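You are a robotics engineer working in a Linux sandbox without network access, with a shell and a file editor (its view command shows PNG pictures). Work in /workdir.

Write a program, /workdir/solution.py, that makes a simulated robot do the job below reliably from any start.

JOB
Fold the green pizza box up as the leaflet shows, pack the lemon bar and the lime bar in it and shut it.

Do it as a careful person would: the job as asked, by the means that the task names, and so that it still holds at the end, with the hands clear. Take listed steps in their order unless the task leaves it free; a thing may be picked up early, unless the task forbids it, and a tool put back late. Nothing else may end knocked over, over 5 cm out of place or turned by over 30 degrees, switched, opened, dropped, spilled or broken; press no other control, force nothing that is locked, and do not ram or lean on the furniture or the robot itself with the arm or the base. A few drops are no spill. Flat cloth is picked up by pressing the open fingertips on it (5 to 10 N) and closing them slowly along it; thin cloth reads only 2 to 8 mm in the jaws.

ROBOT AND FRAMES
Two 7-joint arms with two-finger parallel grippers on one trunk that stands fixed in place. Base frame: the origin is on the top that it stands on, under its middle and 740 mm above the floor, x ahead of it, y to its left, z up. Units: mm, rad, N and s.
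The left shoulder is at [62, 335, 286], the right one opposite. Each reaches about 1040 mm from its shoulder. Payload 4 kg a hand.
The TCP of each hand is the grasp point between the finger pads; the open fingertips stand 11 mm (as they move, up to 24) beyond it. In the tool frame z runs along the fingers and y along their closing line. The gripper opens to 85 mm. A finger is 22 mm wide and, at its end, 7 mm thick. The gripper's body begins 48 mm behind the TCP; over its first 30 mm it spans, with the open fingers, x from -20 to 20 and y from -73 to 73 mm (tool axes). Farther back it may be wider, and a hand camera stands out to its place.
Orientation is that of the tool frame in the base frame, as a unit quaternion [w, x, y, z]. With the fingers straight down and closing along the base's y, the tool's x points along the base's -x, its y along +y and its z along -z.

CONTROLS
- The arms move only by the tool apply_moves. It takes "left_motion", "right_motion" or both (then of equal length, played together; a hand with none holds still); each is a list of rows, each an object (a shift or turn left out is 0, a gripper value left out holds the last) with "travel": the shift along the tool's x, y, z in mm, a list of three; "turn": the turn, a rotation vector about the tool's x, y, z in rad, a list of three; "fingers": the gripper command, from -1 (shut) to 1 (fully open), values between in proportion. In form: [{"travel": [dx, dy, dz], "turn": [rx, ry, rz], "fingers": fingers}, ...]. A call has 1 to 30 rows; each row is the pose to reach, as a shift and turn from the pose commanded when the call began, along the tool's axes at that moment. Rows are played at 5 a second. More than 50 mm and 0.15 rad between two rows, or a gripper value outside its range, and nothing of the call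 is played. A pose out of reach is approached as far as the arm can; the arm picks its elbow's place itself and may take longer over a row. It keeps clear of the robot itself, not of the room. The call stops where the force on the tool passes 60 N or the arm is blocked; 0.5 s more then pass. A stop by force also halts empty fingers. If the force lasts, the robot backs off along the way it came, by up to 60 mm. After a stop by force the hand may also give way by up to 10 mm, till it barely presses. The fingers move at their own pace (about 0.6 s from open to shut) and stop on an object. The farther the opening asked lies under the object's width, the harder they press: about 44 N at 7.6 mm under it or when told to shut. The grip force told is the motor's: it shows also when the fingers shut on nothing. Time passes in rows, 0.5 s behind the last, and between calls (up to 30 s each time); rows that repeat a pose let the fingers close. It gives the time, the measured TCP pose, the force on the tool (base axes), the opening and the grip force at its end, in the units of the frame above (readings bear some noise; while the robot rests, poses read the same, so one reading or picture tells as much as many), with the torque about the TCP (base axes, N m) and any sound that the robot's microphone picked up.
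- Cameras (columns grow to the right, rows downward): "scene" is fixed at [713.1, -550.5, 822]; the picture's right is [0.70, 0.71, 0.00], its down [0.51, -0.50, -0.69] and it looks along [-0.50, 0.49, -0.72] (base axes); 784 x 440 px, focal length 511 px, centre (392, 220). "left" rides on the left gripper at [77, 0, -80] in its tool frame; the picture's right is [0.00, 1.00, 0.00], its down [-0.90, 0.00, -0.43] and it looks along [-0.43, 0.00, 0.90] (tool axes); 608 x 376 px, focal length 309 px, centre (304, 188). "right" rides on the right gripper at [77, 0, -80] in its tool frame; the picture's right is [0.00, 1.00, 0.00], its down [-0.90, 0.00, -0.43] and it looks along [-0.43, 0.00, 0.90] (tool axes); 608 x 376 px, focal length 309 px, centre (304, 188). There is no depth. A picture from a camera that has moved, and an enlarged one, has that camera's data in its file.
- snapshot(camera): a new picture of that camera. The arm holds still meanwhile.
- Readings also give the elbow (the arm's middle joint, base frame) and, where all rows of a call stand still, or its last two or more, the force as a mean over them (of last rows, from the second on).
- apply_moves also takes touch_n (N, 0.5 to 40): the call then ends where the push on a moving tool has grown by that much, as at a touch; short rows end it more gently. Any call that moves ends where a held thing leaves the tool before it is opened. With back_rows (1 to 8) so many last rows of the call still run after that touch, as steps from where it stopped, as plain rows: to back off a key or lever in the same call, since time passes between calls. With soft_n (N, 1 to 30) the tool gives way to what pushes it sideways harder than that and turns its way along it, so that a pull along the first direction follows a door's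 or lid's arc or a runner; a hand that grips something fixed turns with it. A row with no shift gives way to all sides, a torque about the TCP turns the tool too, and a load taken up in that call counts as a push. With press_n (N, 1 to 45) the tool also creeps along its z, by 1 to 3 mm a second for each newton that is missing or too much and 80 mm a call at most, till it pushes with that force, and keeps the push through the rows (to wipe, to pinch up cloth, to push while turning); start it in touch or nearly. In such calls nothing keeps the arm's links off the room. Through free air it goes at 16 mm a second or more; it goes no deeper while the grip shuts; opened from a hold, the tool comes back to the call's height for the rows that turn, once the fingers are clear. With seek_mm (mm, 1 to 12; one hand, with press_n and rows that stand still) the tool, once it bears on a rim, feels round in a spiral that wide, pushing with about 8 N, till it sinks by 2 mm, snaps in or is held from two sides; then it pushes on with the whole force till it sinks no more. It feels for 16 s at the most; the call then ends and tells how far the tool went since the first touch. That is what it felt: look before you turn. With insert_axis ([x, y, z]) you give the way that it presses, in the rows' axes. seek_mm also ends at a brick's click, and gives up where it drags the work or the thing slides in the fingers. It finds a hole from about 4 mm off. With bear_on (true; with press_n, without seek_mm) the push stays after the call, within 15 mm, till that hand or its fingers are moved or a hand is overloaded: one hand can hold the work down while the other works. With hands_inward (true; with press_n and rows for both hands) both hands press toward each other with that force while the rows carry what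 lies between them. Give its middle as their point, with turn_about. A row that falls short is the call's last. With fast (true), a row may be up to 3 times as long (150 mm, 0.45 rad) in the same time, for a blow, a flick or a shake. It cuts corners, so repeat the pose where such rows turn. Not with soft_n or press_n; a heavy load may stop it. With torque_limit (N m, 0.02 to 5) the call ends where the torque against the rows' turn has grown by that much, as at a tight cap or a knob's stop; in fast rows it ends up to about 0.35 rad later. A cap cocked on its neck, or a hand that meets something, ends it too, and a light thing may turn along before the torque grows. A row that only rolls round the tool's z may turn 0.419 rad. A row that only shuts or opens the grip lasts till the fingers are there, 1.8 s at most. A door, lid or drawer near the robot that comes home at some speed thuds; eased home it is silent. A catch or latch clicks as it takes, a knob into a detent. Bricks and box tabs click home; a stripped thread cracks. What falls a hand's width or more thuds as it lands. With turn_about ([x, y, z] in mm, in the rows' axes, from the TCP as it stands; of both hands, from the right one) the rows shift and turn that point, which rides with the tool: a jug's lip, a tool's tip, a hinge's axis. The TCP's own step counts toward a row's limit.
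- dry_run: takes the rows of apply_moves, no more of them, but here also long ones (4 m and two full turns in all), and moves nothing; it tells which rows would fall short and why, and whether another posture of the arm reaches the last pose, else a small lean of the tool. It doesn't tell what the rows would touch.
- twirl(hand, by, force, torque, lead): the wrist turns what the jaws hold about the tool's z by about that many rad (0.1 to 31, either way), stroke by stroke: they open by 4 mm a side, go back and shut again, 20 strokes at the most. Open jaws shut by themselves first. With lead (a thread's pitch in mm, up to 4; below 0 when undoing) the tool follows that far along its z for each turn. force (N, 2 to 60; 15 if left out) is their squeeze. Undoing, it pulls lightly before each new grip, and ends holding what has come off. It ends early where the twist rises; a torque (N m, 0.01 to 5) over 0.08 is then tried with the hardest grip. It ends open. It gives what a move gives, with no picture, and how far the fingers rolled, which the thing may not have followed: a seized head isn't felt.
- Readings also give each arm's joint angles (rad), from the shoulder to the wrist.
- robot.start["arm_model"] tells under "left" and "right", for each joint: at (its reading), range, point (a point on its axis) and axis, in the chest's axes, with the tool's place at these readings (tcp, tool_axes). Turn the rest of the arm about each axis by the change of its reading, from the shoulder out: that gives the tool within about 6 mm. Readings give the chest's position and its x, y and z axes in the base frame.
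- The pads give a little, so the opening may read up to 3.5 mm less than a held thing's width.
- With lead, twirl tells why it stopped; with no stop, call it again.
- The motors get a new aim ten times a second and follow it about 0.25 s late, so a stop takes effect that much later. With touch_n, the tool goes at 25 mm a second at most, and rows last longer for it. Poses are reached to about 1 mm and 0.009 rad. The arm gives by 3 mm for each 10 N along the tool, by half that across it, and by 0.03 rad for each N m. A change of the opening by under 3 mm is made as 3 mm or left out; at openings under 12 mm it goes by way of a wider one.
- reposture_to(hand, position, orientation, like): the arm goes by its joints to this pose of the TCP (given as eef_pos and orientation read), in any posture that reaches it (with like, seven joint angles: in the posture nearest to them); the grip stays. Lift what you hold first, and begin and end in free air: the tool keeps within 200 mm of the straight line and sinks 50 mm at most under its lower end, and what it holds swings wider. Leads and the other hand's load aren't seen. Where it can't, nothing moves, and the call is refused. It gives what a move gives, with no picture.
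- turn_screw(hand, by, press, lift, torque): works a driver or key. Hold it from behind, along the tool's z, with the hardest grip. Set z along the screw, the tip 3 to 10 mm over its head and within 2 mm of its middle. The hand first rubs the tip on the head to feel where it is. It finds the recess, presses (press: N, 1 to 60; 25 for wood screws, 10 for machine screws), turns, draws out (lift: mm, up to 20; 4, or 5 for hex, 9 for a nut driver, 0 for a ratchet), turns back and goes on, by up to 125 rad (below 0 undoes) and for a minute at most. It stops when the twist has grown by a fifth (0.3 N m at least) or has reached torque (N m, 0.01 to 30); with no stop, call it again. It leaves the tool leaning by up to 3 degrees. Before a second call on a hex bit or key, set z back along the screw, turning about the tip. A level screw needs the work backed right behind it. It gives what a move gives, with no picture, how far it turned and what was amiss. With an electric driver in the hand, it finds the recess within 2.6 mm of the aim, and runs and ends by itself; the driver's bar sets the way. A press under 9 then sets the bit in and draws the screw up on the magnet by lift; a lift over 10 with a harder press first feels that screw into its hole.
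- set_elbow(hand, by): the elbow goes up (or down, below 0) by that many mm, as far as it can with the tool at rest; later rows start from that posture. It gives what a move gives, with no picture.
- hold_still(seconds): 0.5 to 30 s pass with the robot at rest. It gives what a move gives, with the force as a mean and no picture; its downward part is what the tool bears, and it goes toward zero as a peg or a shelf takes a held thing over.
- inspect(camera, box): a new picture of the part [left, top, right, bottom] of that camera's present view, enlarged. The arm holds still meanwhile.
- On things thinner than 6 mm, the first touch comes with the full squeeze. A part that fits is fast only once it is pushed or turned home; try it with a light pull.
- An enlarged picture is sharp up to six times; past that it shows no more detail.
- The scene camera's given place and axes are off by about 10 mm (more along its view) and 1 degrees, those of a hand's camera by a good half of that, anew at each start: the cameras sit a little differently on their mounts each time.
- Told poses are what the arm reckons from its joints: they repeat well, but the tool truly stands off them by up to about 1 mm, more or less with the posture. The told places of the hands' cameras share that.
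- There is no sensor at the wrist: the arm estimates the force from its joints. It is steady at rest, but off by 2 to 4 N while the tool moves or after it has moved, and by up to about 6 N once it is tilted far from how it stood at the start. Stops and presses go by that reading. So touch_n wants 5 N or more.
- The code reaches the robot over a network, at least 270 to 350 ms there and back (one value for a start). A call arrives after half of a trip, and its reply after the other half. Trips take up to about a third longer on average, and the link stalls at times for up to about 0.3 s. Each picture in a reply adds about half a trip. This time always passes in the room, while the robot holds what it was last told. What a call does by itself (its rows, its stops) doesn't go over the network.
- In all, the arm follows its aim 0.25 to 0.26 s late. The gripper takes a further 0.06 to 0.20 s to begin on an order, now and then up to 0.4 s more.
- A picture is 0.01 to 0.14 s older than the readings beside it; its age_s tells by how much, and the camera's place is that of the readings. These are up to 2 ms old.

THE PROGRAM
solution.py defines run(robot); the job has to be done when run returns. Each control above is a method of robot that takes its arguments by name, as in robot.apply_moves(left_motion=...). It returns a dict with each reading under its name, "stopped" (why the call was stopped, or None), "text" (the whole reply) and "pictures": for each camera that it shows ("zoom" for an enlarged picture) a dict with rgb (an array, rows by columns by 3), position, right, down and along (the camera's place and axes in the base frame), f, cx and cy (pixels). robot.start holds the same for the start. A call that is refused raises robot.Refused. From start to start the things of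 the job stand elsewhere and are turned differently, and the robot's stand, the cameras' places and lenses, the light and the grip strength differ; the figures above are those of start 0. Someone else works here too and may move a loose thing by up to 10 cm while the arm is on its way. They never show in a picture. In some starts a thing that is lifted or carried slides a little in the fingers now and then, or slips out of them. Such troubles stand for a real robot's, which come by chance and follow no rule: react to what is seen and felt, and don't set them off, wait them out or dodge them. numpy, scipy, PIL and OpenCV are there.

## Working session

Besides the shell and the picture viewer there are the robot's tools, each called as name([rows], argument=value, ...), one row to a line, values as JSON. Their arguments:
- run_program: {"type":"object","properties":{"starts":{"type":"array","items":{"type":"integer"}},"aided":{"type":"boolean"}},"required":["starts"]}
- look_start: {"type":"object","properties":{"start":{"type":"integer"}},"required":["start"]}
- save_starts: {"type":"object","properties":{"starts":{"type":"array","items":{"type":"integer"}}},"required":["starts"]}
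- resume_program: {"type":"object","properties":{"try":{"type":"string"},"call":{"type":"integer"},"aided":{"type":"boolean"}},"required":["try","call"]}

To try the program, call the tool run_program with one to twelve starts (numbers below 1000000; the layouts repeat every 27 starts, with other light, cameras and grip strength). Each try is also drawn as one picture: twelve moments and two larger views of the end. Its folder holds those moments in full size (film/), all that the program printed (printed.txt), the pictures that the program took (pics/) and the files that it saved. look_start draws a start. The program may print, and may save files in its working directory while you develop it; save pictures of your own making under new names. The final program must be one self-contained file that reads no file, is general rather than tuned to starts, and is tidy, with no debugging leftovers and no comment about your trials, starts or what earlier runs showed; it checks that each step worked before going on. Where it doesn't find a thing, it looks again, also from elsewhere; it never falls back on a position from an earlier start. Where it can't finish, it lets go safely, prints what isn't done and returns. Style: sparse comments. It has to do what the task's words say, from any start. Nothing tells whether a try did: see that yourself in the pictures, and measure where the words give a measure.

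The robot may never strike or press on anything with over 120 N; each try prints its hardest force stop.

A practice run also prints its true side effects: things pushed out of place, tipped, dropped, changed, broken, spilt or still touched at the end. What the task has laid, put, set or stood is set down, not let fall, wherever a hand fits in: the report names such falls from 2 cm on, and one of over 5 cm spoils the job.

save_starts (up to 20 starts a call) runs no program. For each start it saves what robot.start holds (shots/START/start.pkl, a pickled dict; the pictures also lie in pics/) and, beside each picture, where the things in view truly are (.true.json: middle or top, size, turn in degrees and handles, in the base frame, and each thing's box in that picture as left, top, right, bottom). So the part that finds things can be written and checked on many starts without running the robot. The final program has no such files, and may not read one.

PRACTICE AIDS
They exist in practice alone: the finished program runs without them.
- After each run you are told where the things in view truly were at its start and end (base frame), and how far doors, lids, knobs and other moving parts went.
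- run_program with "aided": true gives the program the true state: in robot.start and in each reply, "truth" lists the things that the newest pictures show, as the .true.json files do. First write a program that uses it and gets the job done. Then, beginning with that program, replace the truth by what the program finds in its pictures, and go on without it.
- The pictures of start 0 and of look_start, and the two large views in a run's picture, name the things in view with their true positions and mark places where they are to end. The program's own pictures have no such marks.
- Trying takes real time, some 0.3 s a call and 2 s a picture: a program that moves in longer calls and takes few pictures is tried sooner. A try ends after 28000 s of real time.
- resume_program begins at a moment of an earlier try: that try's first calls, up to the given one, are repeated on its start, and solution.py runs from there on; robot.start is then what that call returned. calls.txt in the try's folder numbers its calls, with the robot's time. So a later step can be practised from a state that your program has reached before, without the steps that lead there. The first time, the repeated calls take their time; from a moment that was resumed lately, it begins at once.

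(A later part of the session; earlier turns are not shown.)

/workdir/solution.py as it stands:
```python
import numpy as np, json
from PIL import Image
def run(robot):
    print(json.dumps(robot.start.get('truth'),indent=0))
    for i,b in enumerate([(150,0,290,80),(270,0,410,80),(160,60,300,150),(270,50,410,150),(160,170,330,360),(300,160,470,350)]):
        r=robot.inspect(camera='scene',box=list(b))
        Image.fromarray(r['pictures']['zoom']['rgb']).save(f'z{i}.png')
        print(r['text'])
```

run_program(starts=[7], aided=true)

```text
start 7: the program ran to its end; ended at 5 s after 6 calls; force stops 0; side effects: none; picture: runs/004_start7/film.png
truly, at the start (base frame, mm): green pizza box middle [101.0, -161.0, 2.0], turned -172.0 degrees; lemon bar middle [104.0, 98.0, 10.0], turned 91.0 degrees; green pizza box inside top [101.0, -163.0, 3.0], turned -172.0 degrees; lime bar middle [70.0, 198.0, 10.0], turned 117.0 degrees; green pizza box left front ear middle [188.0, -41.0, 2.0], turned to -0.0 degrees (shut 90.0, open 0.0); green pizza box left side middle [202.0, -148.0, 2.0], turned to -0.0 degrees (shut 90.0, open 0.0); green pizza box left back ear middle [216.0, -253.0, 2.0], turned to 0.0 degrees (shut 90.0, open 0.0); green pizza box front wall middle [87.0, -55.0, 2.0], turned to -0.0 degrees (shut 90.0, open 0.0); green pizza box wall top middle [83.0, -26.0, 2.0], turned to -0.0 degrees (shut 90.0, open 0.0); green pizza box inner wall middle [79.0, 2.0, 2.0], turned to 0.0 degrees (shut 90.0, open 0.0); green pizza box left lid wing middle [220.0, -360.0, 2.0], turned to 0.0 degrees (shut 90.0, open 0.0); green pizza box back wall middle [115.0, -268.0, 2.0], turned to -0.0 degrees (shut 90.0, open 0.0); green pizza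 box lid flap middle [141.0, -465.0, 2.0], turned to 0.0 degrees (shut 90.0, open 0.0)
truly, at the end (base frame, mm): green pizza box middle [101.0, -161.0, 2.0], turned -172.0 degrees; lemon bar middle [104.0, 98.0, 10.0], turned 91.0 degrees; green pizza box inside top [101.0, -163.0, 3.0], turned -172.0 degrees; lime bar middle [70.0, 198.0, 10.0], turned 117.0 degrees; green pizza box left front ear middle [188.0, -41.0, 2.0], turned to -0.0 degrees (shut 90.0, open 0.0); green pizza box left side middle [202.0, -148.0, 2.0], turned to -0.0 degrees (shut 90.0, open 0.0); green pizza box left back ear middle [216.0, -253.0, 2.0], turned to 0.0 degrees (shut 90.0, open 0.0); green pizza box front wall middle [87.0, -55.0, 2.0], turned to -0.0 degrees (shut 90.0, open 0.0); green pizza box wall top middle [83.0, -26.0, 2.0], turned to -0.0 degrees (shut 90.0, open 0.0); green pizza box inner wall middle [79.0, 2.0, 2.0], turned to 0.0 degrees (shut 90.0, open 0.0); green pizza box left lid wing middle [220.0, -360.0, 2.0], turned to 0.0 degrees (shut 90.0, open 0.0); green pizza box back wall middle [115.0, -268.0, 2.0], turned to -0.0 degrees (shut 90.0, open 0.0); green pizza box lid flap middle [141.0, -465.0, 2.0], turned to 0.0 degrees (shut 90.0, open 0.0)
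truly, parts that move: green pizza box left front ear turns from 90 (shut) to 0 (open) degrees: -0 at the start, -0 to -0 on the way, -0 at the end; green pizza box left side turns from 90 (shut) to 0 (open) degrees: -0 at the start, -0 to -0 on the way, -0 at the end; green pizza box left back ear turns from 90 (shut) to 0 (open) degrees: 0 at the start, 0 to 0 on the way, 0 at the end; green pizza box front wall turns from 90 (shut) to 0 (open) degrees: -0 at the start, -0 to -0 on the way, -0 at the end; green pizza box wall top turns from 90 (shut) to 0 (open) degrees: -0 at the start, -0 to -0 on the way, -0 at the end; green pizza box inner wall turns from 90 (shut) to 0 (open) degrees: 0 at the start, 0 to 0 on the way, 0 at the end; green pizza box left lid wing turns from 90 (shut) to 0 (open) degrees: 0 at the start, 0 to 0 on the way, 0 at the end; green pizza box back wall turns from 90 (shut) to 0 (open) degrees: -0 at the start, -0 to -0 on the way, -0 at the end
0.0,
19.0
]
},
{
"name": "green pizza box inside",
"top": [
101.0,
-163.0,
3.0
],
"size": [
126.0,
126.0
],
"yaw": -172.0
},
{
"name": "lime bar",
"centre": [
70.0,
198.0,
10.0
],
"size": [
49.0,
109.0,
19.0
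],
"yaw": 117.0,
"tilt": 0,
"foot_top_z": [
0.0,
19.0
]
},
{
"name": "green pizza box left front ear",
"centre": [
188.0,
-41.0,
2.0
],
"handles": [
[
175.0,
-20.0,
2.0
]
],
"moves": "turns",
"axis": [
0.99,
0.13,
0.0
],
"pivot": [
192.0,
-70.0,
2.0
],
"now": -0.0,
"shut_open": [
90.0,
0.0
]
},
{
"name": "green pizza box left side",
"centre": [
202.0,
-148.0,
2.0
],
"moves": "turns",
"axis": [
0.13,
-0.99,
0.0
],
"pivot": [
177.0,
-151.0,
2.0
],
"now": -0.0,
"shut_open": [
90.0,
0.0
]
},
{
"name": "green pizza box left back ear",
"centre": [
216.0,
-253.0,
2.0
],
"handles": [
[
209.0,
-277.0,
2.0
]
],
"moves": "turns",
"axis": [
-0.99,
-0.13,
0.0
],
"pivot": [
213.0,
-225.0,
2.0
],
"now": 0.0,
"shut_open": [
90.0,
0.0
]
},
{
"name": "green pizza box front wall",
"centre": [
87.0,
-55.0,
2.0
],
"moves": "turns",
"axis": [
0.99,
0.13,
0.0
],
"pivot": [
90.0,
-80.0,
2.0
],
"now": -0.0,
"shut_open": [
90.0,
0.0
]
},
{
"name": "green pizza box wall top",
"centre": [
83.0,
-26.0,
2.0
],
"moves": "turns",
"axis": [
0.99,
0.13,
0.0
],
"pivot": [
83.0,
-30.0,
2.0
],
"now": -0.0,
"shut_open": [
90.0,
0.0
]
},
{
"name": "green pizza box inner wall",
"centre": [
79.0,
2.0,
2.0
],
"handles": [
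[
77.0,
19.0,
2.0
]
],
"moves": "turns",
"axis": [
0.99,
0.13,
0.0
],
"pivot": [
82.0,
-23.0,
2.0
],
"now": 0.0,
"shut_open": [
90.0,
0.0
]
},
{
"name": "green pizza box left lid wing",
"centre": [
220.0,
-360.0,
2.0
],
"handles": [
[
237.0,
-369.0,
2.0
]
],
"moves": "turns",
"axis": [
0.13,
-0.99,
0.0
],
"pivot": [
200.0,
-359.0,
2.0
],
"now": 0.0,
"shut_open": [
90.0,
0.0
]
},
{
"name": "green pizza box back wall",
"centre": [
115.0,
-268.0,
2.0
],
"moves": "turns",
"axis": [
-0.99,
-0.13,
0.0
],
"pivot": [
112.0,
-242.0,
2.0
],
"now": -0.0,
"shut_open": [
90.0,
0.0
]
},
{
"name": "green pizza box lid flap",
"centre": [
141.0,
-465.0,
2.0
],
"handles": [
[
143.0,
-479.0,
2.0
]
],
"moves": "turns",
"axis": [
-0.99,
-0.13,
0.0
],
"pivot": [
139.0,
-444.0,
2.0
],
"now": 0.0,
"shut_open": [
90.0,
0.0
]
}
]
5.50 times; it has an f, cx and cy of its own
5.50 times; it has an f, cx and cy of its own
4.89 times; it has an f, cx and cy of its own
4.40 times; it has an f, cx and cy of its own
2.32 times; it has an f, cx and cy of its own
2.32 times; it has an f, cx and cy of its own
```

```bash
cd /workdir; ls -R runs/004_start7; cat runs/004_start7/calls.txt; python3 -c "
from PIL import Image
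import glob
fs=sorted(glob.glob('runs/004_start7/z*.png')+glob.glob('runs/004_start7/*/z*.png'))
print(fs,[Image.open(f).size for f in fs])
M=Image.new('RGB',(1568,880))
for k in range(4): M.paste(Image.open(fs[k]),((k%2)*784,(k//2)*440))
M.save('v/leaf.png')
M=Image.new('RGB',(900,460))
for k in range(2): M.paste(Image.open(fs[4+k]),((k%2)*450,0))
M.resize((1800,920)).save('v/blank.png')
"
```

```text
runs/004_start7:
calls.txt
film
film.png
pics
printed.txt
solution.py
z0.png
z1.png
z2.png
z3.png
z4.png
z5.png

runs/004_start7/film:
00_0s.png
01_0s.png
02_0s.png
03_0s.png
04_0s.png
05_0s.png
06_5s.png
07_5s.png
08_5s.png
09_5s.png
10_5s.png
11_5s.png

runs/004_start7/pics:
000_left.json
000_left.png
000_right.json
000_right.png
000_scene.json
000_scene.png
001_zoom.json
001_zoom.png
002_zoom.json
002_zoom.png
003_zoom.json
003_zoom.png
004_zoom.json
004_zoom.png
005_zoom.json
005_zoom.png
006_zoom.json
006_zoom.png
1 0.2 s inspect
2 1.2 s inspect
3 1.9 s inspect
4 2.8 s inspect
5 3.7 s inspect
6 4.6 s inspect
['runs/004_start7/z0.png', 'runs/004_start7/z1.png', 'runs/004_start7/z2.png', 'runs/004_start7/z3.png', 'runs/004_start7/z4.png', 'runs/004_start7/z5.png'] [(784, 440), (784, 440), (784, 440), (784, 440), (784, 440), (784, 440)]
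```

View /workdir/v/leaf.png

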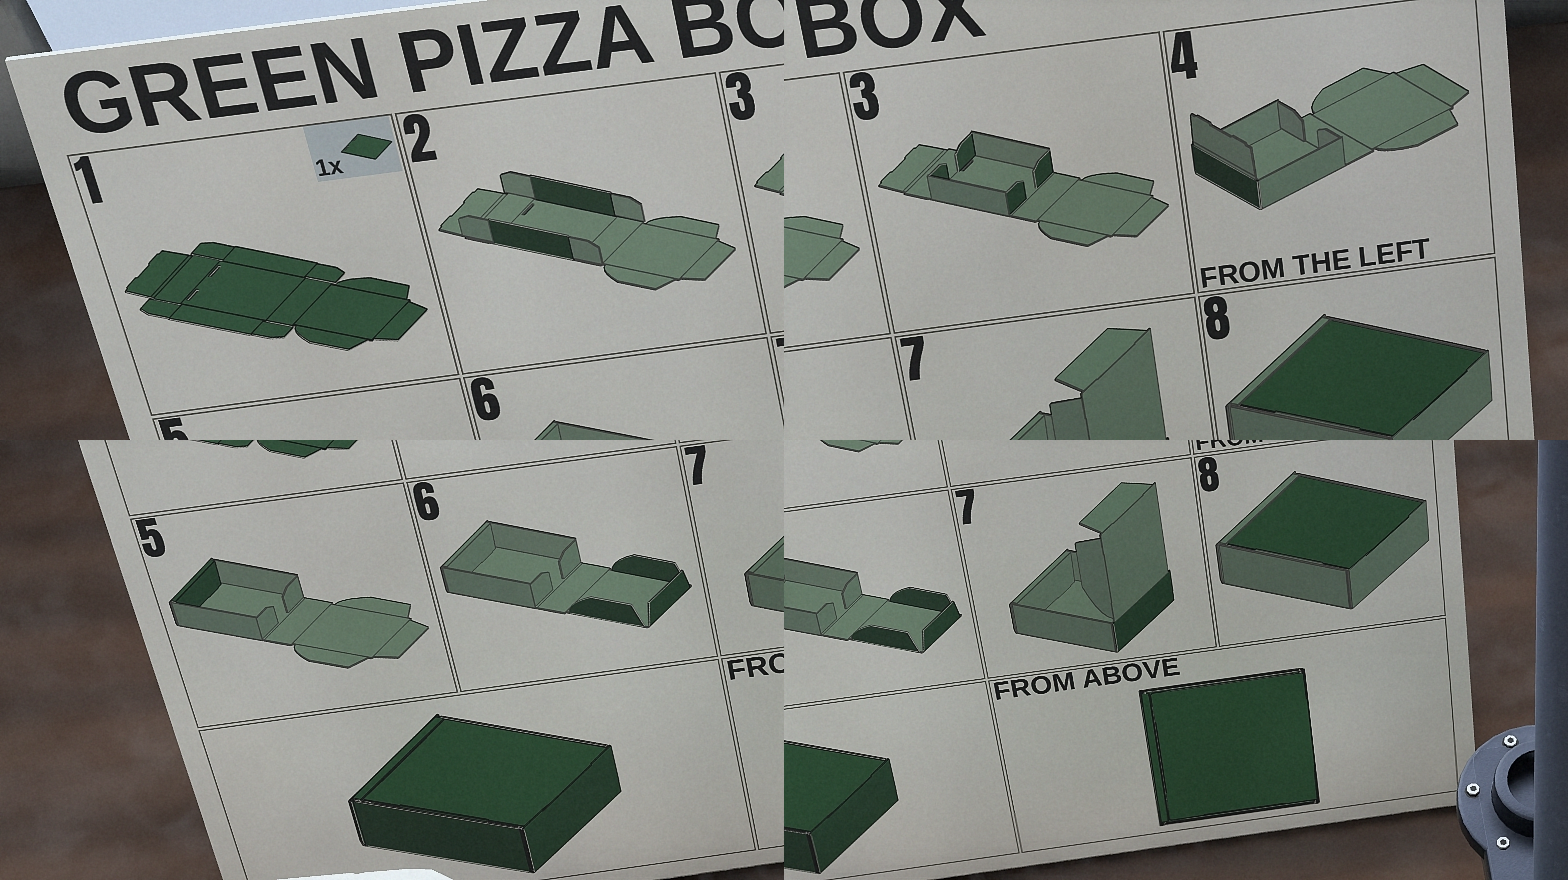

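View /workdir/v/blank.png

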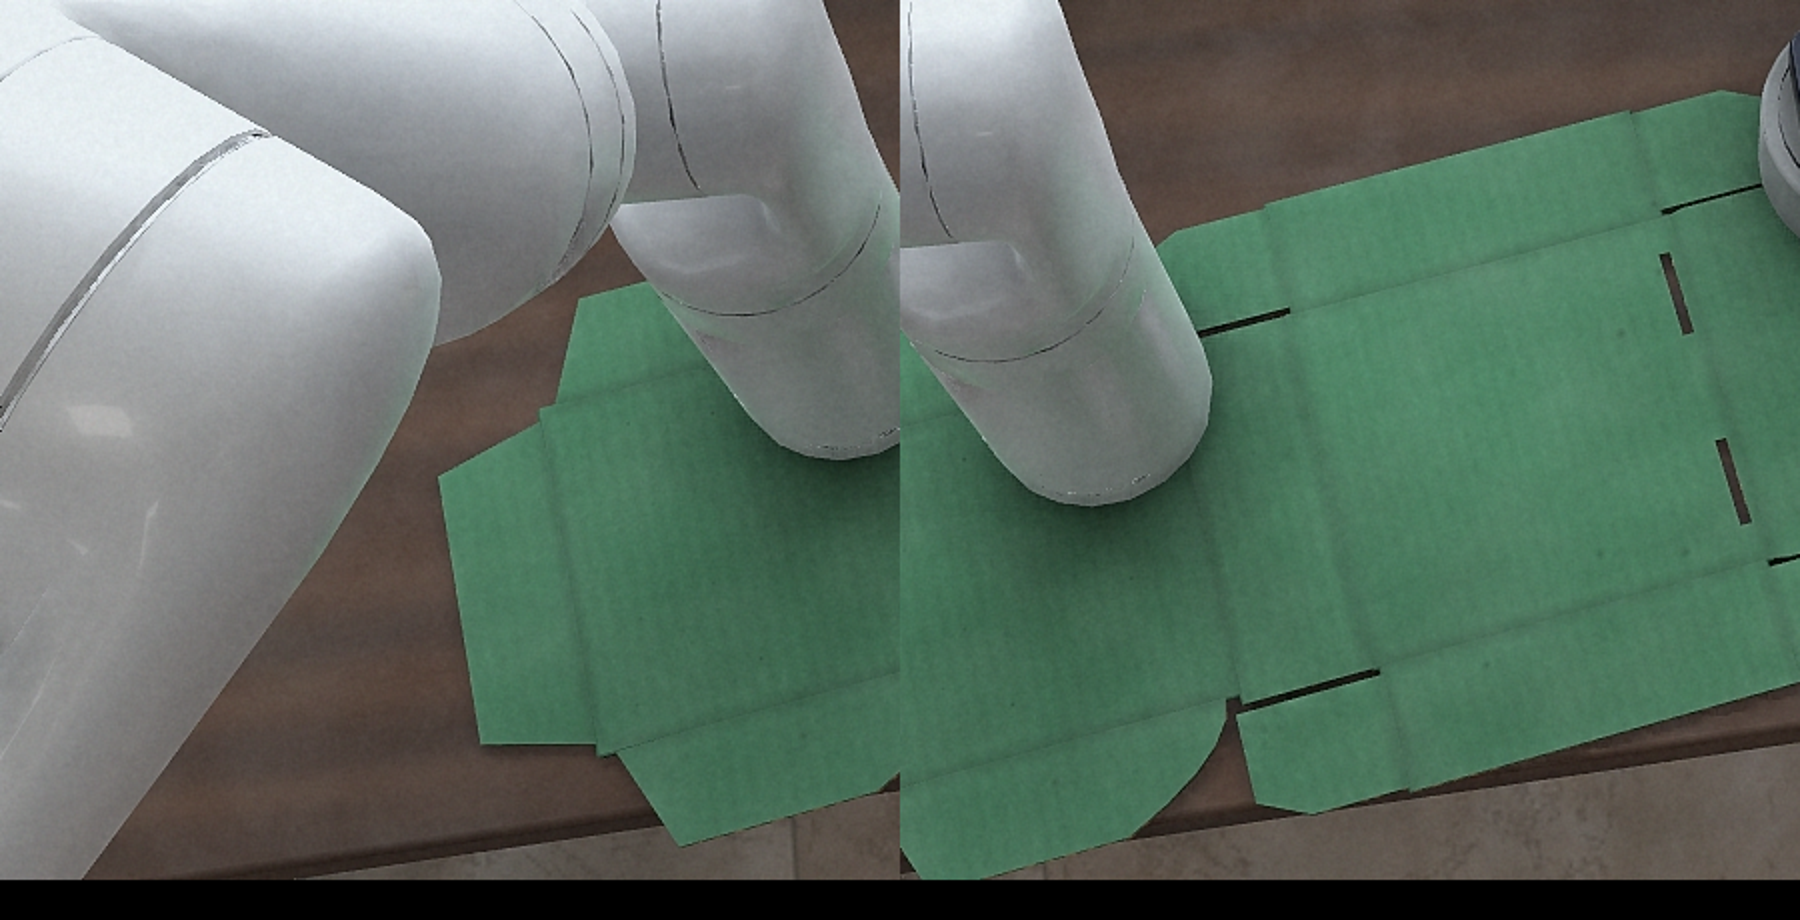

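```bash
cd /workdir; cat > rect.py <<'EOF'
import pickle,json,numpy as np,cv2
def proj(p,P):
    d=np.asarray(P,float)-np.array(p['position'])
    z=d@np.array(p['along'])
    return np.stack([p['cx']+p['f']*(d@np.array(p['right']))/z,p['cy']+p['f']*(d@np.array(p['down']))/z],-1),z
def rect(p,x0,x1,y0,y1,s,z=0):
    X,Y=np.meshgrid(np.arange(x1,x0,-s),np.arange(y1,y0,-s),indexing='ij')
    uv,d=proj(p,np.stack([X,Y,np.full_like(X,z,dtype=float)],-1))
    uv[d<0]=-10
    return cv2.remap(p['rgb'],(uv[...,0]-.5).astype('f4'),(uv[...,1]-.5).astype('f4'),cv2.INTER_LINEAR)
if __name__=='__main__':
  for g in range(2):
    T=[]
    for i in range(g*14,min(27,g*14+14)):
        s=pickle.load(open(f'shots/{i}/start.pkl','rb'))
        im=rect(s['pictures']['scene'],-400,700,-800,800,3.4).copy()
        def px(x,y): return int((800-y)/3.4),int((700-x)/3.4)
        for x in range(-400,701,100): cv2.line(im,px(x,800),px(x,770 if x else -800),(255,0,0),1)
        for x in (300,): cv2.line(im,px(x,800),px(x,-800),(255,255,0),1)
        for c in [(0,0),(60,330),(60,-330)]: cv2.circle(im,px(*c),int(46/3.4),(255,0,0),1)
        cv2.putText(im,str(i),(30,25),0,.8,(255,0,255),2)
        T.append(im)
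    while len(T)<16: T.append(T[0]*0)
    cv2.imwrite(f'v/r{g}.png',np.vstack([np.hstack(T[k*4:k*4+4]) for k in range(4)])[...,::-1])
EOF
python3 rect.py
```

```text
(no output)
```

View /workdir/v/r0.png

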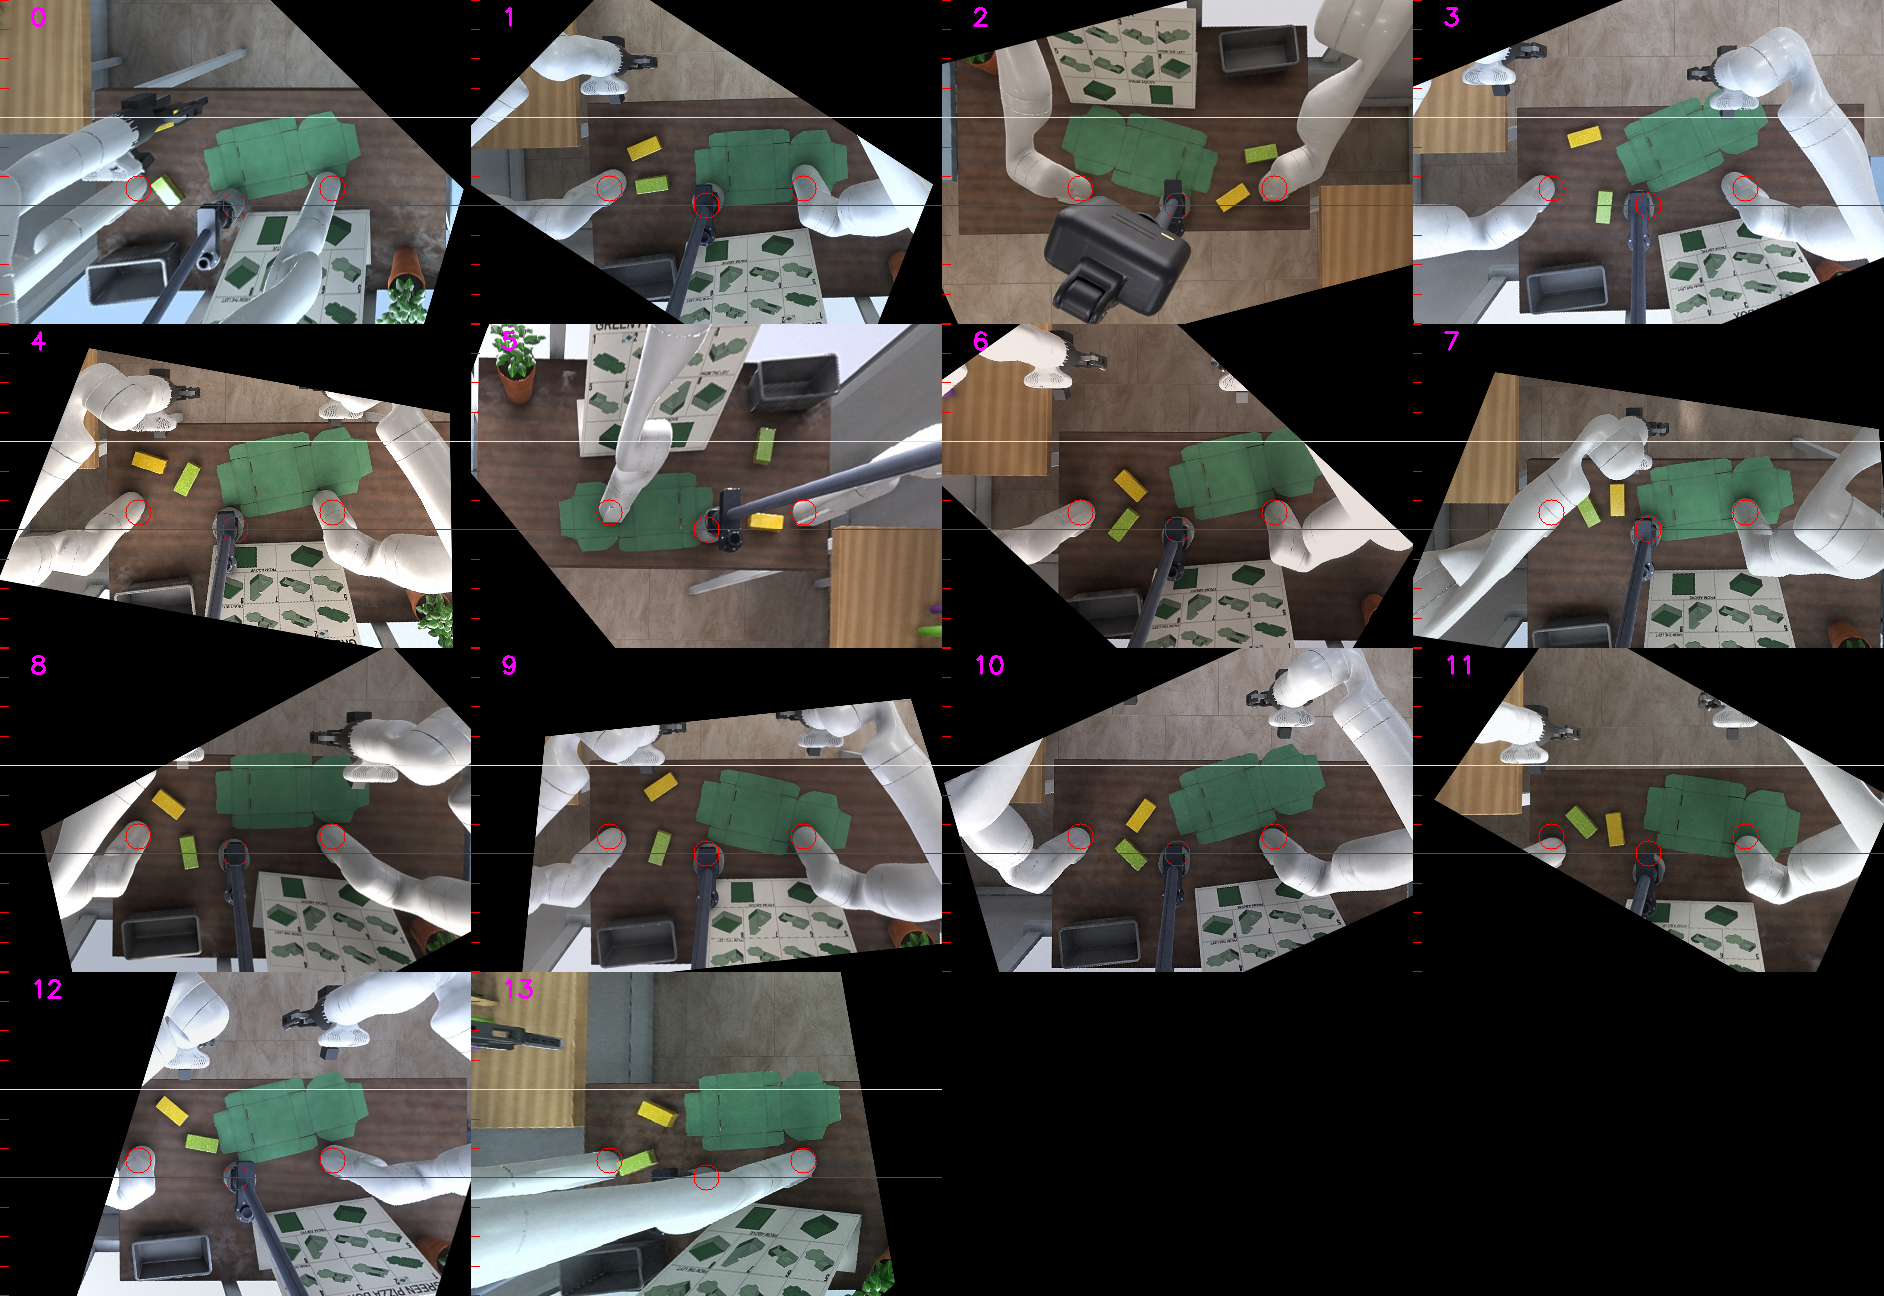

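View /workdir/v/r1.png

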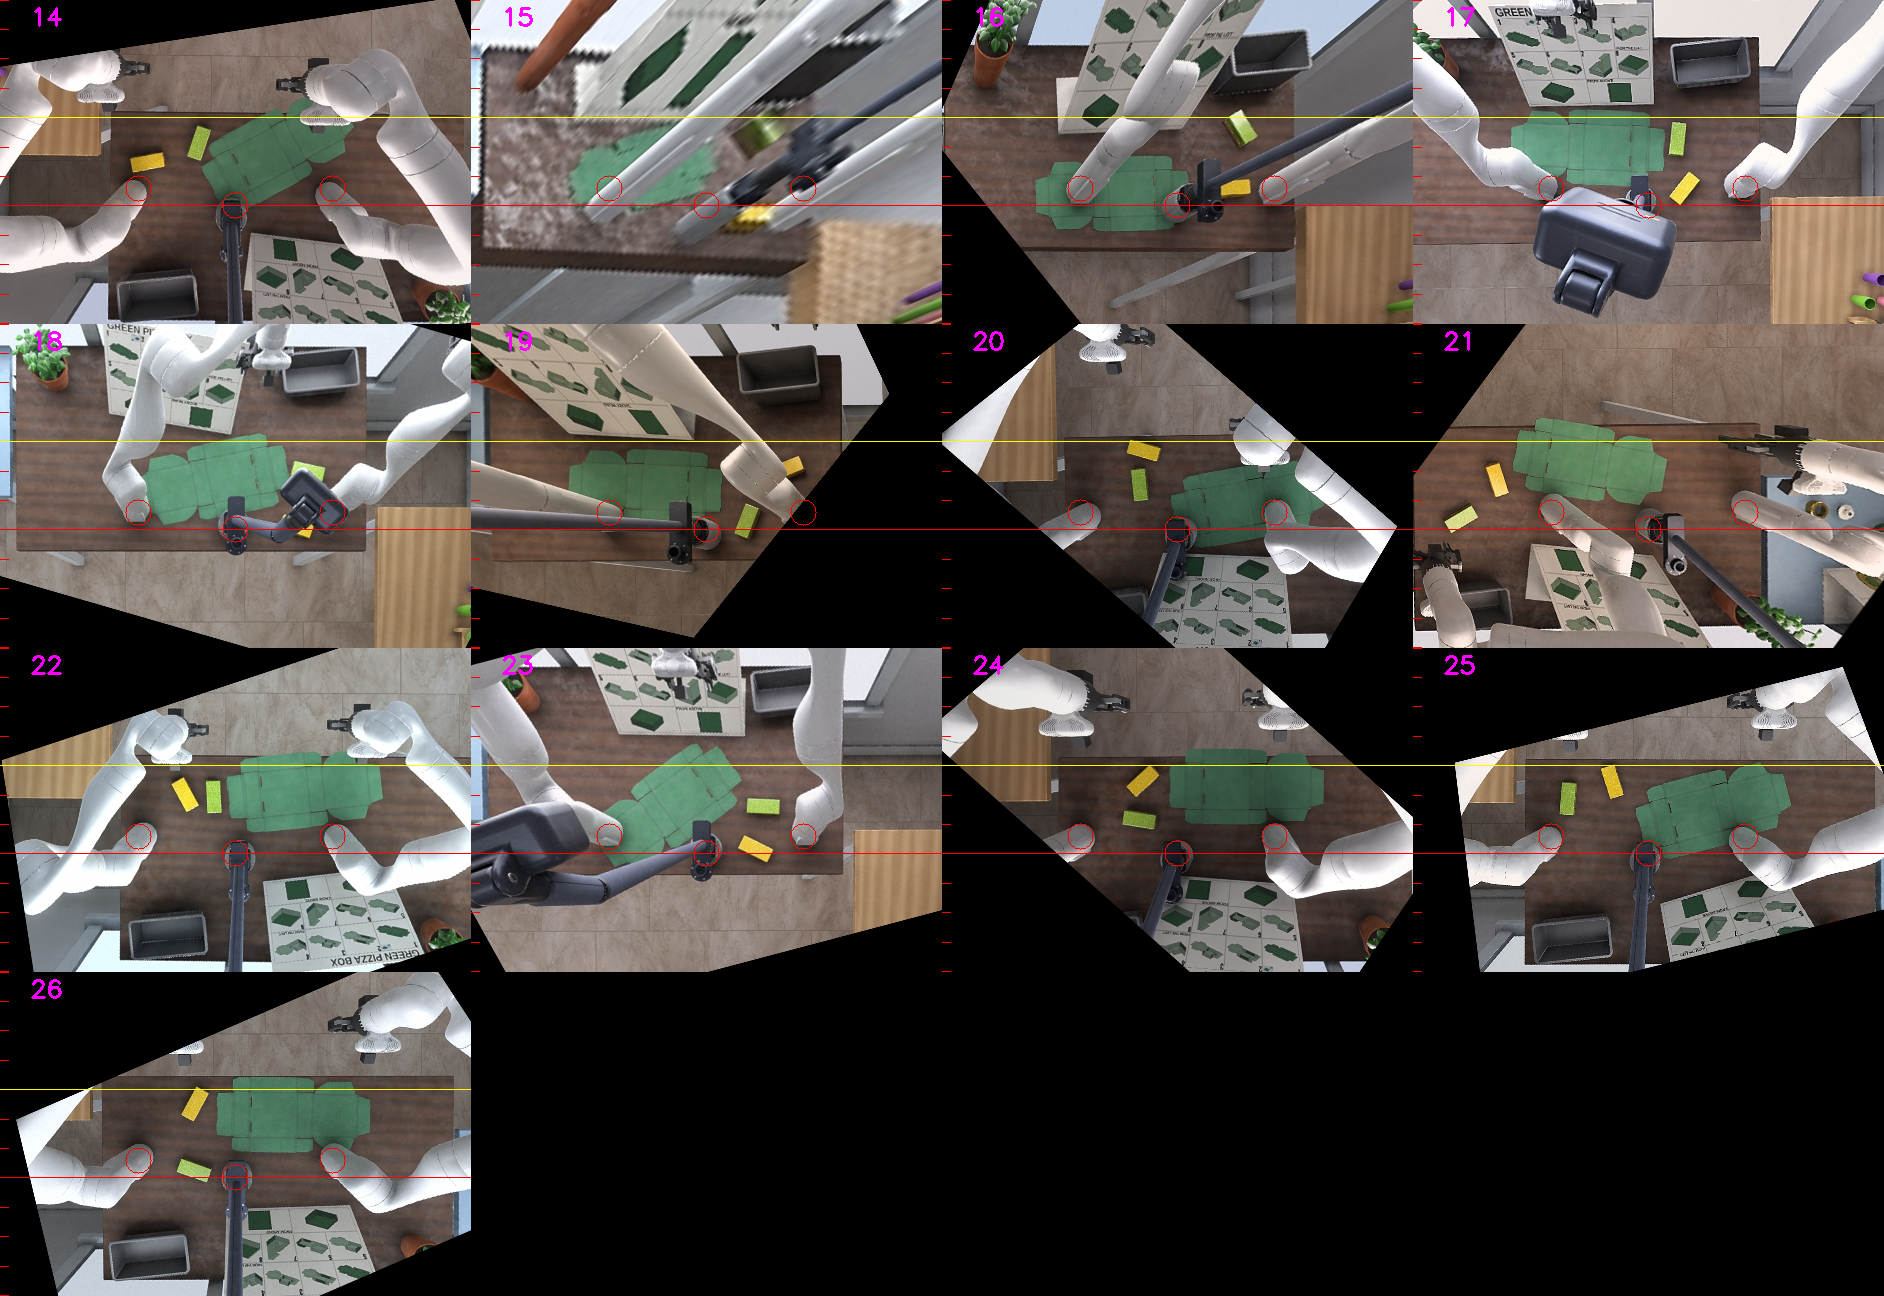

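```bash
cd /workdir; cat > lib0.py <<'EOF'
import numpy as np, cv2, time
from scipy.spatial.transform import Rotation as Rot
from PIL import Image
np.set_printoptions(precision=1,suppress=True,linewidth=200)
HANDS=('left','right')
rad=np.radians
def unit(v):
    v=np.asarray(v,float); return v/np.linalg.norm(v)
def rv(v): return Rot.from_rotvec(v).as_matrix()
def rz(a): return rv([0,0,a])
def qmat(q): return Rot.from_quat([q[1],q[2],q[3],q[0]]).as_matrix()
def matq(R):
    q=Rot.from_matrix(R).as_quat(); return [float(q[3]),*map(float,q[:3])]
def logR(R): return Rot.from_matrix(R).as_rotvec()
def tipz(w):
    y=37-(85-w)/2
    return 11+np.sqrt(57.5**2-y*y)-44
def tool(xdir,lean=(0,0)):
    """fingers down, tool x at heading xdir (deg); wrist leaning toward the vector lean (its length in deg)"""
    a=rad(xdir); x=np.array([np.cos(a),np.sin(a),0]); z=np.array([0,0,-1.])
    R=np.stack([x,np.cross(z,x),z],1)
    return rv(rad(np.array([-lean[1],lean[0],0.])))@R
class Kin:
    def __init__(s,start,h):
        m=start['arm_model'][h]; s.at=np.array(m['at']); s.lim=np.array(m['range'])
        c=np.array(start['chest position']); A=np.array(start['chest axes']).T
        s.pt=np.array(m['point'])@A.T+c; s.ax=np.array([unit(a) for a in m['axis']])@A.T
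        s.tcp=A@np.array(m['tcp'])+c; s.R=Rot.from_matrix(A@np.array(m['tool_axes']).T).as_matrix()
    def fk(s,q):
        R=np.eye(3); t=np.zeros(3); P=[];A=[]
        rs=Rot.from_rotvec(s.ax*(q-s.at)[:,None]).as_matrix()
        for i in range(7):
            P.append(R@s.pt[i]+t); A.append(R@s.ax[i])
            t=t+R@(s.pt[i]-rs[i]@s.pt[i]); R=R@rs[i]
        return R@s.tcp+t,R@s.R,np.array(P),np.array(A)
    def ik(s,p,R,q,n=60,margin=.05):
        q=np.array(q,float)
        for _ in range(n):
            pp,RR,P,A=s.fk(q)
            e=np.r_[(p-pp)/300,logR(R@RR.T)]
            if np.abs(e).max()<1e-3: return q,True
            J=np.vstack([np.cross(A,pp-P).T/300,A.T])
            dq=J.T@np.linalg.solve(J@J.T+.003*np.eye(6),e)
            dq*=min(1,.3/np.abs(dq).max())
            q=np.clip(q+dq,s.lim[:,0]+margin,s.lim[:,1]-margin)
        return q,False
class Bot:
    def __init__(s,robot):
        s.r=robot; s.last=robot.start; s.cmd={}; s.grip={}
        for h in HANDS:
            s.cmd[h]=s.pose(h); s.grip[h]=min(85,s.last[h+'_gripper_width'])
        s.n=0; s.verbose=True
    def pose(s,h): return np.array(s.last[h+'_eef_pos'],float),qmat(s.last[h+'_orientation'])
    def force(s,h): return np.array(s.last[h+'_contact_force'],float)
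    def rows(s,h,path):
        p0,R0=s.cmd[h]
        return [dict(travel=(R0.T@(p-p0)).tolist(),turn=logR(R0.T@R).tolist(),fingers=float(np.clip(w/42.5-1,-1,1))) for p,R,w in path]
    def play(s,paths,tag='',**kw):
        n=max(len(v) for v in paths.values())
        paths={h:v+[v[-1]]*(n-len(v)) for h,v in paths.items()}
        for i in range(0,n,30):
            part={h:v[i:i+30] for h,v in paths.items()}
            s.last=s.r.apply_moves(**{h+'_motion':s.rows(h,v) for h,v in part.items()},**kw)
            for h,v in part.items():
                s.cmd[h]=v[-1][:2]; s.grip[h]=v[-1][2]
            s.log(tag,part)
            if s.last['stopped'] or kw:
                for h in part: s.cmd[h]=s.pose(h)
            if s.last['stopped']: return False
        return True
    def log(s,tag,hands):
        if not s.verbose: return
        t=f"[{s.last['time']:.0f}] {tag}"
        for h in HANDS:
            p,R=s.pose(h)
            t+=f" |{h[0].upper()}"+(f" {p} e{p-s.cmd[h][0]} a{np.linalg.norm(logR(R.T@s.cmd[h][1])):.3f} w{s.last[h+'_gripper_width']:.1f}" if h in hands else '')+f" F{s.force(h)}"
        if s.last['stopped']: t+=' STOP '+str(s.last['stopped'])
        extra=[l for l in s.last['text'].split('\n') if not l.startswith(('time','left_','right_','chest','pictures'))]
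        print(t,*extra)
    def line(s,h,way,v=30,om=.14):
        p0,R0=s.cmd[h]; w0=s.grip[h]; out=[]
        for it in way:
            p,R,w=(list(it)+[None,None])[:3]
            p=p0 if p is None else np.array(p,float); R=R0 if R is None else R; w=w0 if w is None else w
            d=logR(R0.T@R)
            n=max(1,int(np.ceil(max(np.linalg.norm(p-p0)/v,np.linalg.norm(d)/om)-1e-6)))
            out+=[(p0+(p-p0)*k/n,R0@rv(d*k/n),w) for k in range(1,n+1)]
            p0,R0,w0=p,R,w
        return out
    def go(s,tag='',v=30,left=None,right=None,**kw):
        return s.play({h:s.line(h,w,v) for h,w in (('left',left),('right',right)) if w},tag,**kw)
    def snap(s,cam,name=None,box=None):
        r=s.r.inspect(camera=cam,box=[int(b) for b in box]) if box is not None else s.r.snapshot(camera=cam)
        p=r['pictures']['zoom' if box is not None else cam]
        s.truth=r.get('truth')
        return p
    def zoom(s,P,half=130):
        c=s.r.start['pictures'].get('scene') or s.scene
        uv,z=proj(c,P); k=half*c['f']/z
        p=s.snap('scene',box=np.clip([uv[0]-k*1.78,uv[1]-k,uv[0]+k*1.78,uv[1]+k],0,[784,440,784,440]))
        s.angles(); return p
    def angles(s):
        if s.truth:
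            print('   T:',', '.join(f"{t['name'][16:]}={t['now']:.0f}" if 'now' in t else f"{t['name']} {t.get('centre')} y{t['yaw']} t{t.get('tilt')}" for t in s.truth if 'inside' not in t['name'] and ('green pizza' in t['name'] or 'bar' in t['name'])))
def proj(p,P):
    d=np.asarray(P,float)-np.array(p['position'])
    z=d@np.array(p['along'])
    return np.stack([p['cx']+p['f']*(d@np.array(p['right']))/z,p['cy']+p['f']*(d@np.array(p['down']))/z],-1),z
EOF
cat > e1.py <<'EOF'
def run(robot):
    b=Bot(robot)
    t0=time.time()
    b.go('look',right=[([330,-330,250],tool(180))],left=[([330,120,250],tool(180),0)])
    print(b.last['text'],b.last.keys(),b.last['pictures'].keys(),b.last.get('truth') is not None)
    b.snap('right'); b.snap('left')
    for P in ([330,-200,180],[300,-80,180]):
        b.go('look',right=[(P,tool(180))],left=[([380,220,250],tool(180),0)])
        b.snap('right')
    b.zoom([380,220,300],130)
    b.go('dn',right=[([330,-130,35],tool(180),0)])
    b.go('touch',v=3,right=[([330,-130,15],)],touch_n=6)
    print(b.last['text'])
    b.go('still',right=[(None,),(None,),(None,)])
    b.zoom([330,-130,80],110)
    p=b.cmd['right'][0]
    for k in range(3):
        p=p+[0,0,-1.5]
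        b.go('press',right=[(p,),(p,),(p,)])
    b.go('up',right=[(p+[0,0,30],)])
    for y in (0,-20,-40,-60,-80):
        r=robot.dry_run(left_motion=b.rows('left',[(np.array([330,100,60.]),tool(180),0),(np.array([330,y,60.]),tool(180),0)]))
        print(y,r['text'])
    print(r)
    print(time.time()-t0)
EOF
cat lib0.py e1.py > solution.py
```

```text
(no output)
```

run_program(starts=[0], aided=true)

```text
start 0: the program ran to its end; ended at 25 s after 21 calls; force stops 0; side effects: none; picture: runs/005_start0/film.png
truly, at the start (base frame, mm): green pizza box middle [149.0, -112.0, 2.0], turned -168.0 degrees; lemon bar middle [288.0, 205.0, 10.0], turned -160.0 degrees; green pizza box inside top [150.0, -113.0, 3.0], turned -168.0 degrees; lime bar middle [45.0, 204.0, 10.0], turned -53.0 degrees; green pizza box left side middle [249.0, -91.0, 2.0], turned to -0.0 degrees (shut 90.0, open 0.0); green pizza box left back ear middle [271.0, -195.0, 2.0], turned to 0.0 degrees (shut 90.0, open 0.0); green pizza box left front ear middle [228.0, 14.0, 2.0], turned to -0.0 degrees (shut 90.0, open 0.0); green pizza box left lid wing middle [282.0, -301.0, 2.0], turned to 0.0 degrees (shut 90.0, open 0.0); green pizza box back wall middle [171.0, -217.0, 2.0], turned to -0.0 degrees (shut 90.0, open 0.0); green pizza box front wall middle [128.0, -6.0, 2.0], turned to -0.0 degrees (shut 90.0, open 0.0); green pizza box wall top middle [122.0, 22.0, 2.0], turned to -0.0 degrees (shut 90.0, open 0.0); green pizza box inner wall middle [116.0, 50.0, 2.0], turned to 0.0 degrees (shut 90.0, open 0.0); green pizza box lid middle [192.0, -317.0, 2.0], turned to 0.0 degrees (shut 90.0, open 0.0); green lolly mould middle [590.0, 784.0, 39.0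], turned 0.0 degrees
truly, at the end (base frame, mm): green pizza box middle [149.0, -112.0, 2.0], turned -168.0 degrees; lemon bar middle [288.0, 205.0, 10.0], turned -160.0 degrees; green pizza box inside top [150.0, -113.0, 3.0], turned -168.0 degrees; green pizza box left back ear middle [271.0, -195.0, 2.0], turned to 0.0 degrees (shut 90.0, open 0.0); green pizza box left side middle [249.0, -91.0, 2.0], turned to -0.0 degrees (shut 90.0, open 0.0); green pizza box left front ear middle [228.0, 14.0, 2.0], turned to -0.0 degrees (shut 90.0, open 0.0); green pizza box left lid wing middle [282.0, -301.0, 2.0], turned to 0.0 degrees (shut 90.0, open 0.0); green pizza box back wall middle [171.0, -217.0, 2.0], turned to -0.0 degrees (shut 90.0, open 0.0); green pizza box lid middle [192.0, -317.0, 2.0], turned to 0.0 degrees (shut 90.0, open 0.0); green pizza box front wall middle [128.0, -6.0, 2.0], turned to -0.0 degrees (shut 90.0, open 0.0); green pizza box wall top middle [122.0, 22.0, 2.0], turned to -0.0 degrees (shut 90.0, open 0.0); green pizza box inner wall middle [116.0, 50.0, 2.0], turned to 0.0 degrees (shut 90.0, open 0.0); green pizza box right back ear middle [71.0, -237.0, 2.0], turned to 0.0 degrees (shut 90.0, open 0.0); green pizza box right side middle [49.0, -132.0, 2.0], turned to -0.0 degrees (shut 90.0, open 0.0); green pizza box lid flap middle [211.0, -412.0, 2.0], turned to 0.0 degrees (shut 90.0, open 0.0); green pizza box right lid wing middle [103.0, -338.0, 2.0], turned to 0.0 degrees (shut 90.0, open 0.0)
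truly, parts that move: green pizza box left side turns from 90 (shut) to 0 (open) degrees: -0 at the start, -0 to -0 on the way, -0 at the end; green pizza box left back ear turns from 90 (shut) to 0 (open) degrees: 0 at the start, 0 to 0 on the way, 0 at the end; green pizza box left front ear turns from 90 (shut) to 0 (open) degrees: -0 at the start, -0 to -0 on the way, -0 at the end; green pizza box left lid wing turns from 90 (shut) to 0 (open) degrees: 0 at the start, 0 to 0 on the way, 0 at the end; green pizza box back wall turns from 90 (shut) to 0 (open) degrees: -0 at the start, -0 to -0 on the way, -0 at the end; green pizza box front wall turns from 90 (shut) to 0 (open) degrees: -0 at the start, -0 to -0 on the way, -0 at the end; green pizza box wall top turns from 90 (shut) to 0 (open) degrees: -0 at the start, -0 to -0 on the way, -0 at the end; green pizza box inner wall turns from 90 (shut) to 0 (open) degrees: 0 at the start, 0 to 0 on the way, 0 at the end
, 'tilt': 0, 'foot_top_z': [0.0, 19.0]}, {'name': 'green pizza box left back ear', 'centre': [271.0, -195.0, 2.0], 'handles': [[265.0, -219.0, 2.0]], 'moves': 'turns', 'axis': [-0.98, -0.2, 0.0], 'pivot': [266.0, -167.0, 2.0], 'now': 0.0, 'shut_open': [90.0, 0.0]}, {'name': 'green pizza box left side', 'centre': [249.0, -91.0, 2.0], 'moves': 'turns', 'axis': [0.2, -0.98, 0.0], 'pivot': [224.0, -96.0, 2.0], 'now': -0.0, 'shut_open': [90.0, 0.0]}, {'name': 'green pizza box left front ear', 'centre': [228.0, 14.0, 2.0], 'handles': [[213.0, 35.0, 2.0]], 'moves': 'turns', 'axis': [0.98, 0.2, 0.0], 'pivot': [234.0, -14.0, 2.0], 'now': -0.0, 'shut_open': [90.0, 0.0]}, {'name': 'green pizza box left lid wing', 'centre': [282.0, -301.0, 2.0], 'handles': [[300.0, -310.0, 2.0]], 'moves': 'turns', 'axis': [0.2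, -0.98, 0.0], 'pivot': [262.0, -302.0, 2.0], 'now': 0.0, 'shut_open': [90.0, 0.0]}, {'name': 'green pizza box back wall', 'centre': [171.0, -217.0, 2.0], 'moves': 'turns', 'axis': [-0.98, -0.2, 0.0], 'pivot': [166.0, -191.0, 2.0], 'now': -0.0, 'shut_open': [90.0, 0.0]}, {'name': 'green pizza box lid', 'centre': [192.0, -317.0, 2.0], 'moves': 'turns', 'axis': [-0.98, -0.2, 0.0], 'pivot': [176.0, -241.0, 2.0], 'now': 0.0, 'shut_open': [90.0, 0.0]}, {'name': 'green pizza box front wall', 'centre': [128.0, -6.0, 2.0], 'moves': 'turns', 'axis': [0.98, 0.2, 0.0], 'pivot': [133.0, -32.0, 2.0], 'now': -0.0, 'shut_open': [90.0, 0.0]}, {'name': 'green pizza box wall top', 'centre': [122.0, 22.0, 2.0], 'moves': 'turns', 'axis': [0.98, 0.2, 0.0], 'pivot': [123.0, 18.0, 2.0], 'now': -0.0, 'shut_open': [90.0, 0.0]}, {'name': 'green pizza box inner wall', 'centre': [116.0, 50.0, 2.0], 'handles': [[113.0, 66.0, 2.0]], 'moves': 'turns', 'axis': [0.98, 0.2, 0.0], 'pivot': [121.0, 25.0, 2.0], 'now': 0.0, 'shut_open': [90.0, 0.0]}, {'name': 'green pizza box right back ear', 'centre': [71.0, -237.0, 2.0], 'handles': [[80.0, -257.0, 2.0]], 'moves': 'turns', 'axis': [-0.98, -0.2, 0.0], 'pivot': [65.0, -209.0, 2.0], 'now': 0.0, 'shut_open': [90.0, 0.0]}, {'name': 'green pizza box right side', 'centre': [49.0, -132.0, 2.0], 'moves': 'turns', 'axis': [-0.2, 0.98, 0.0], 'pivot': [74.0, -127.0, 2.0], 'now': -0.0, 'shut_open': [90.0, 0.0]}, {'name': 'green pizza box lid flap', 'centre': [211.0, -412.0, 2.0], 'handles': [[214.0, -426.0, 2.0]], 'moves': 'turns', 'axis': [-0.98, -0.2, 0.0], 'pivot': [207.0, -391.0, 2.0], 'now': 0.0, 'shut_open': [90.0, 0.0]}], 'pictures': {}}
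18.8759446144104
```

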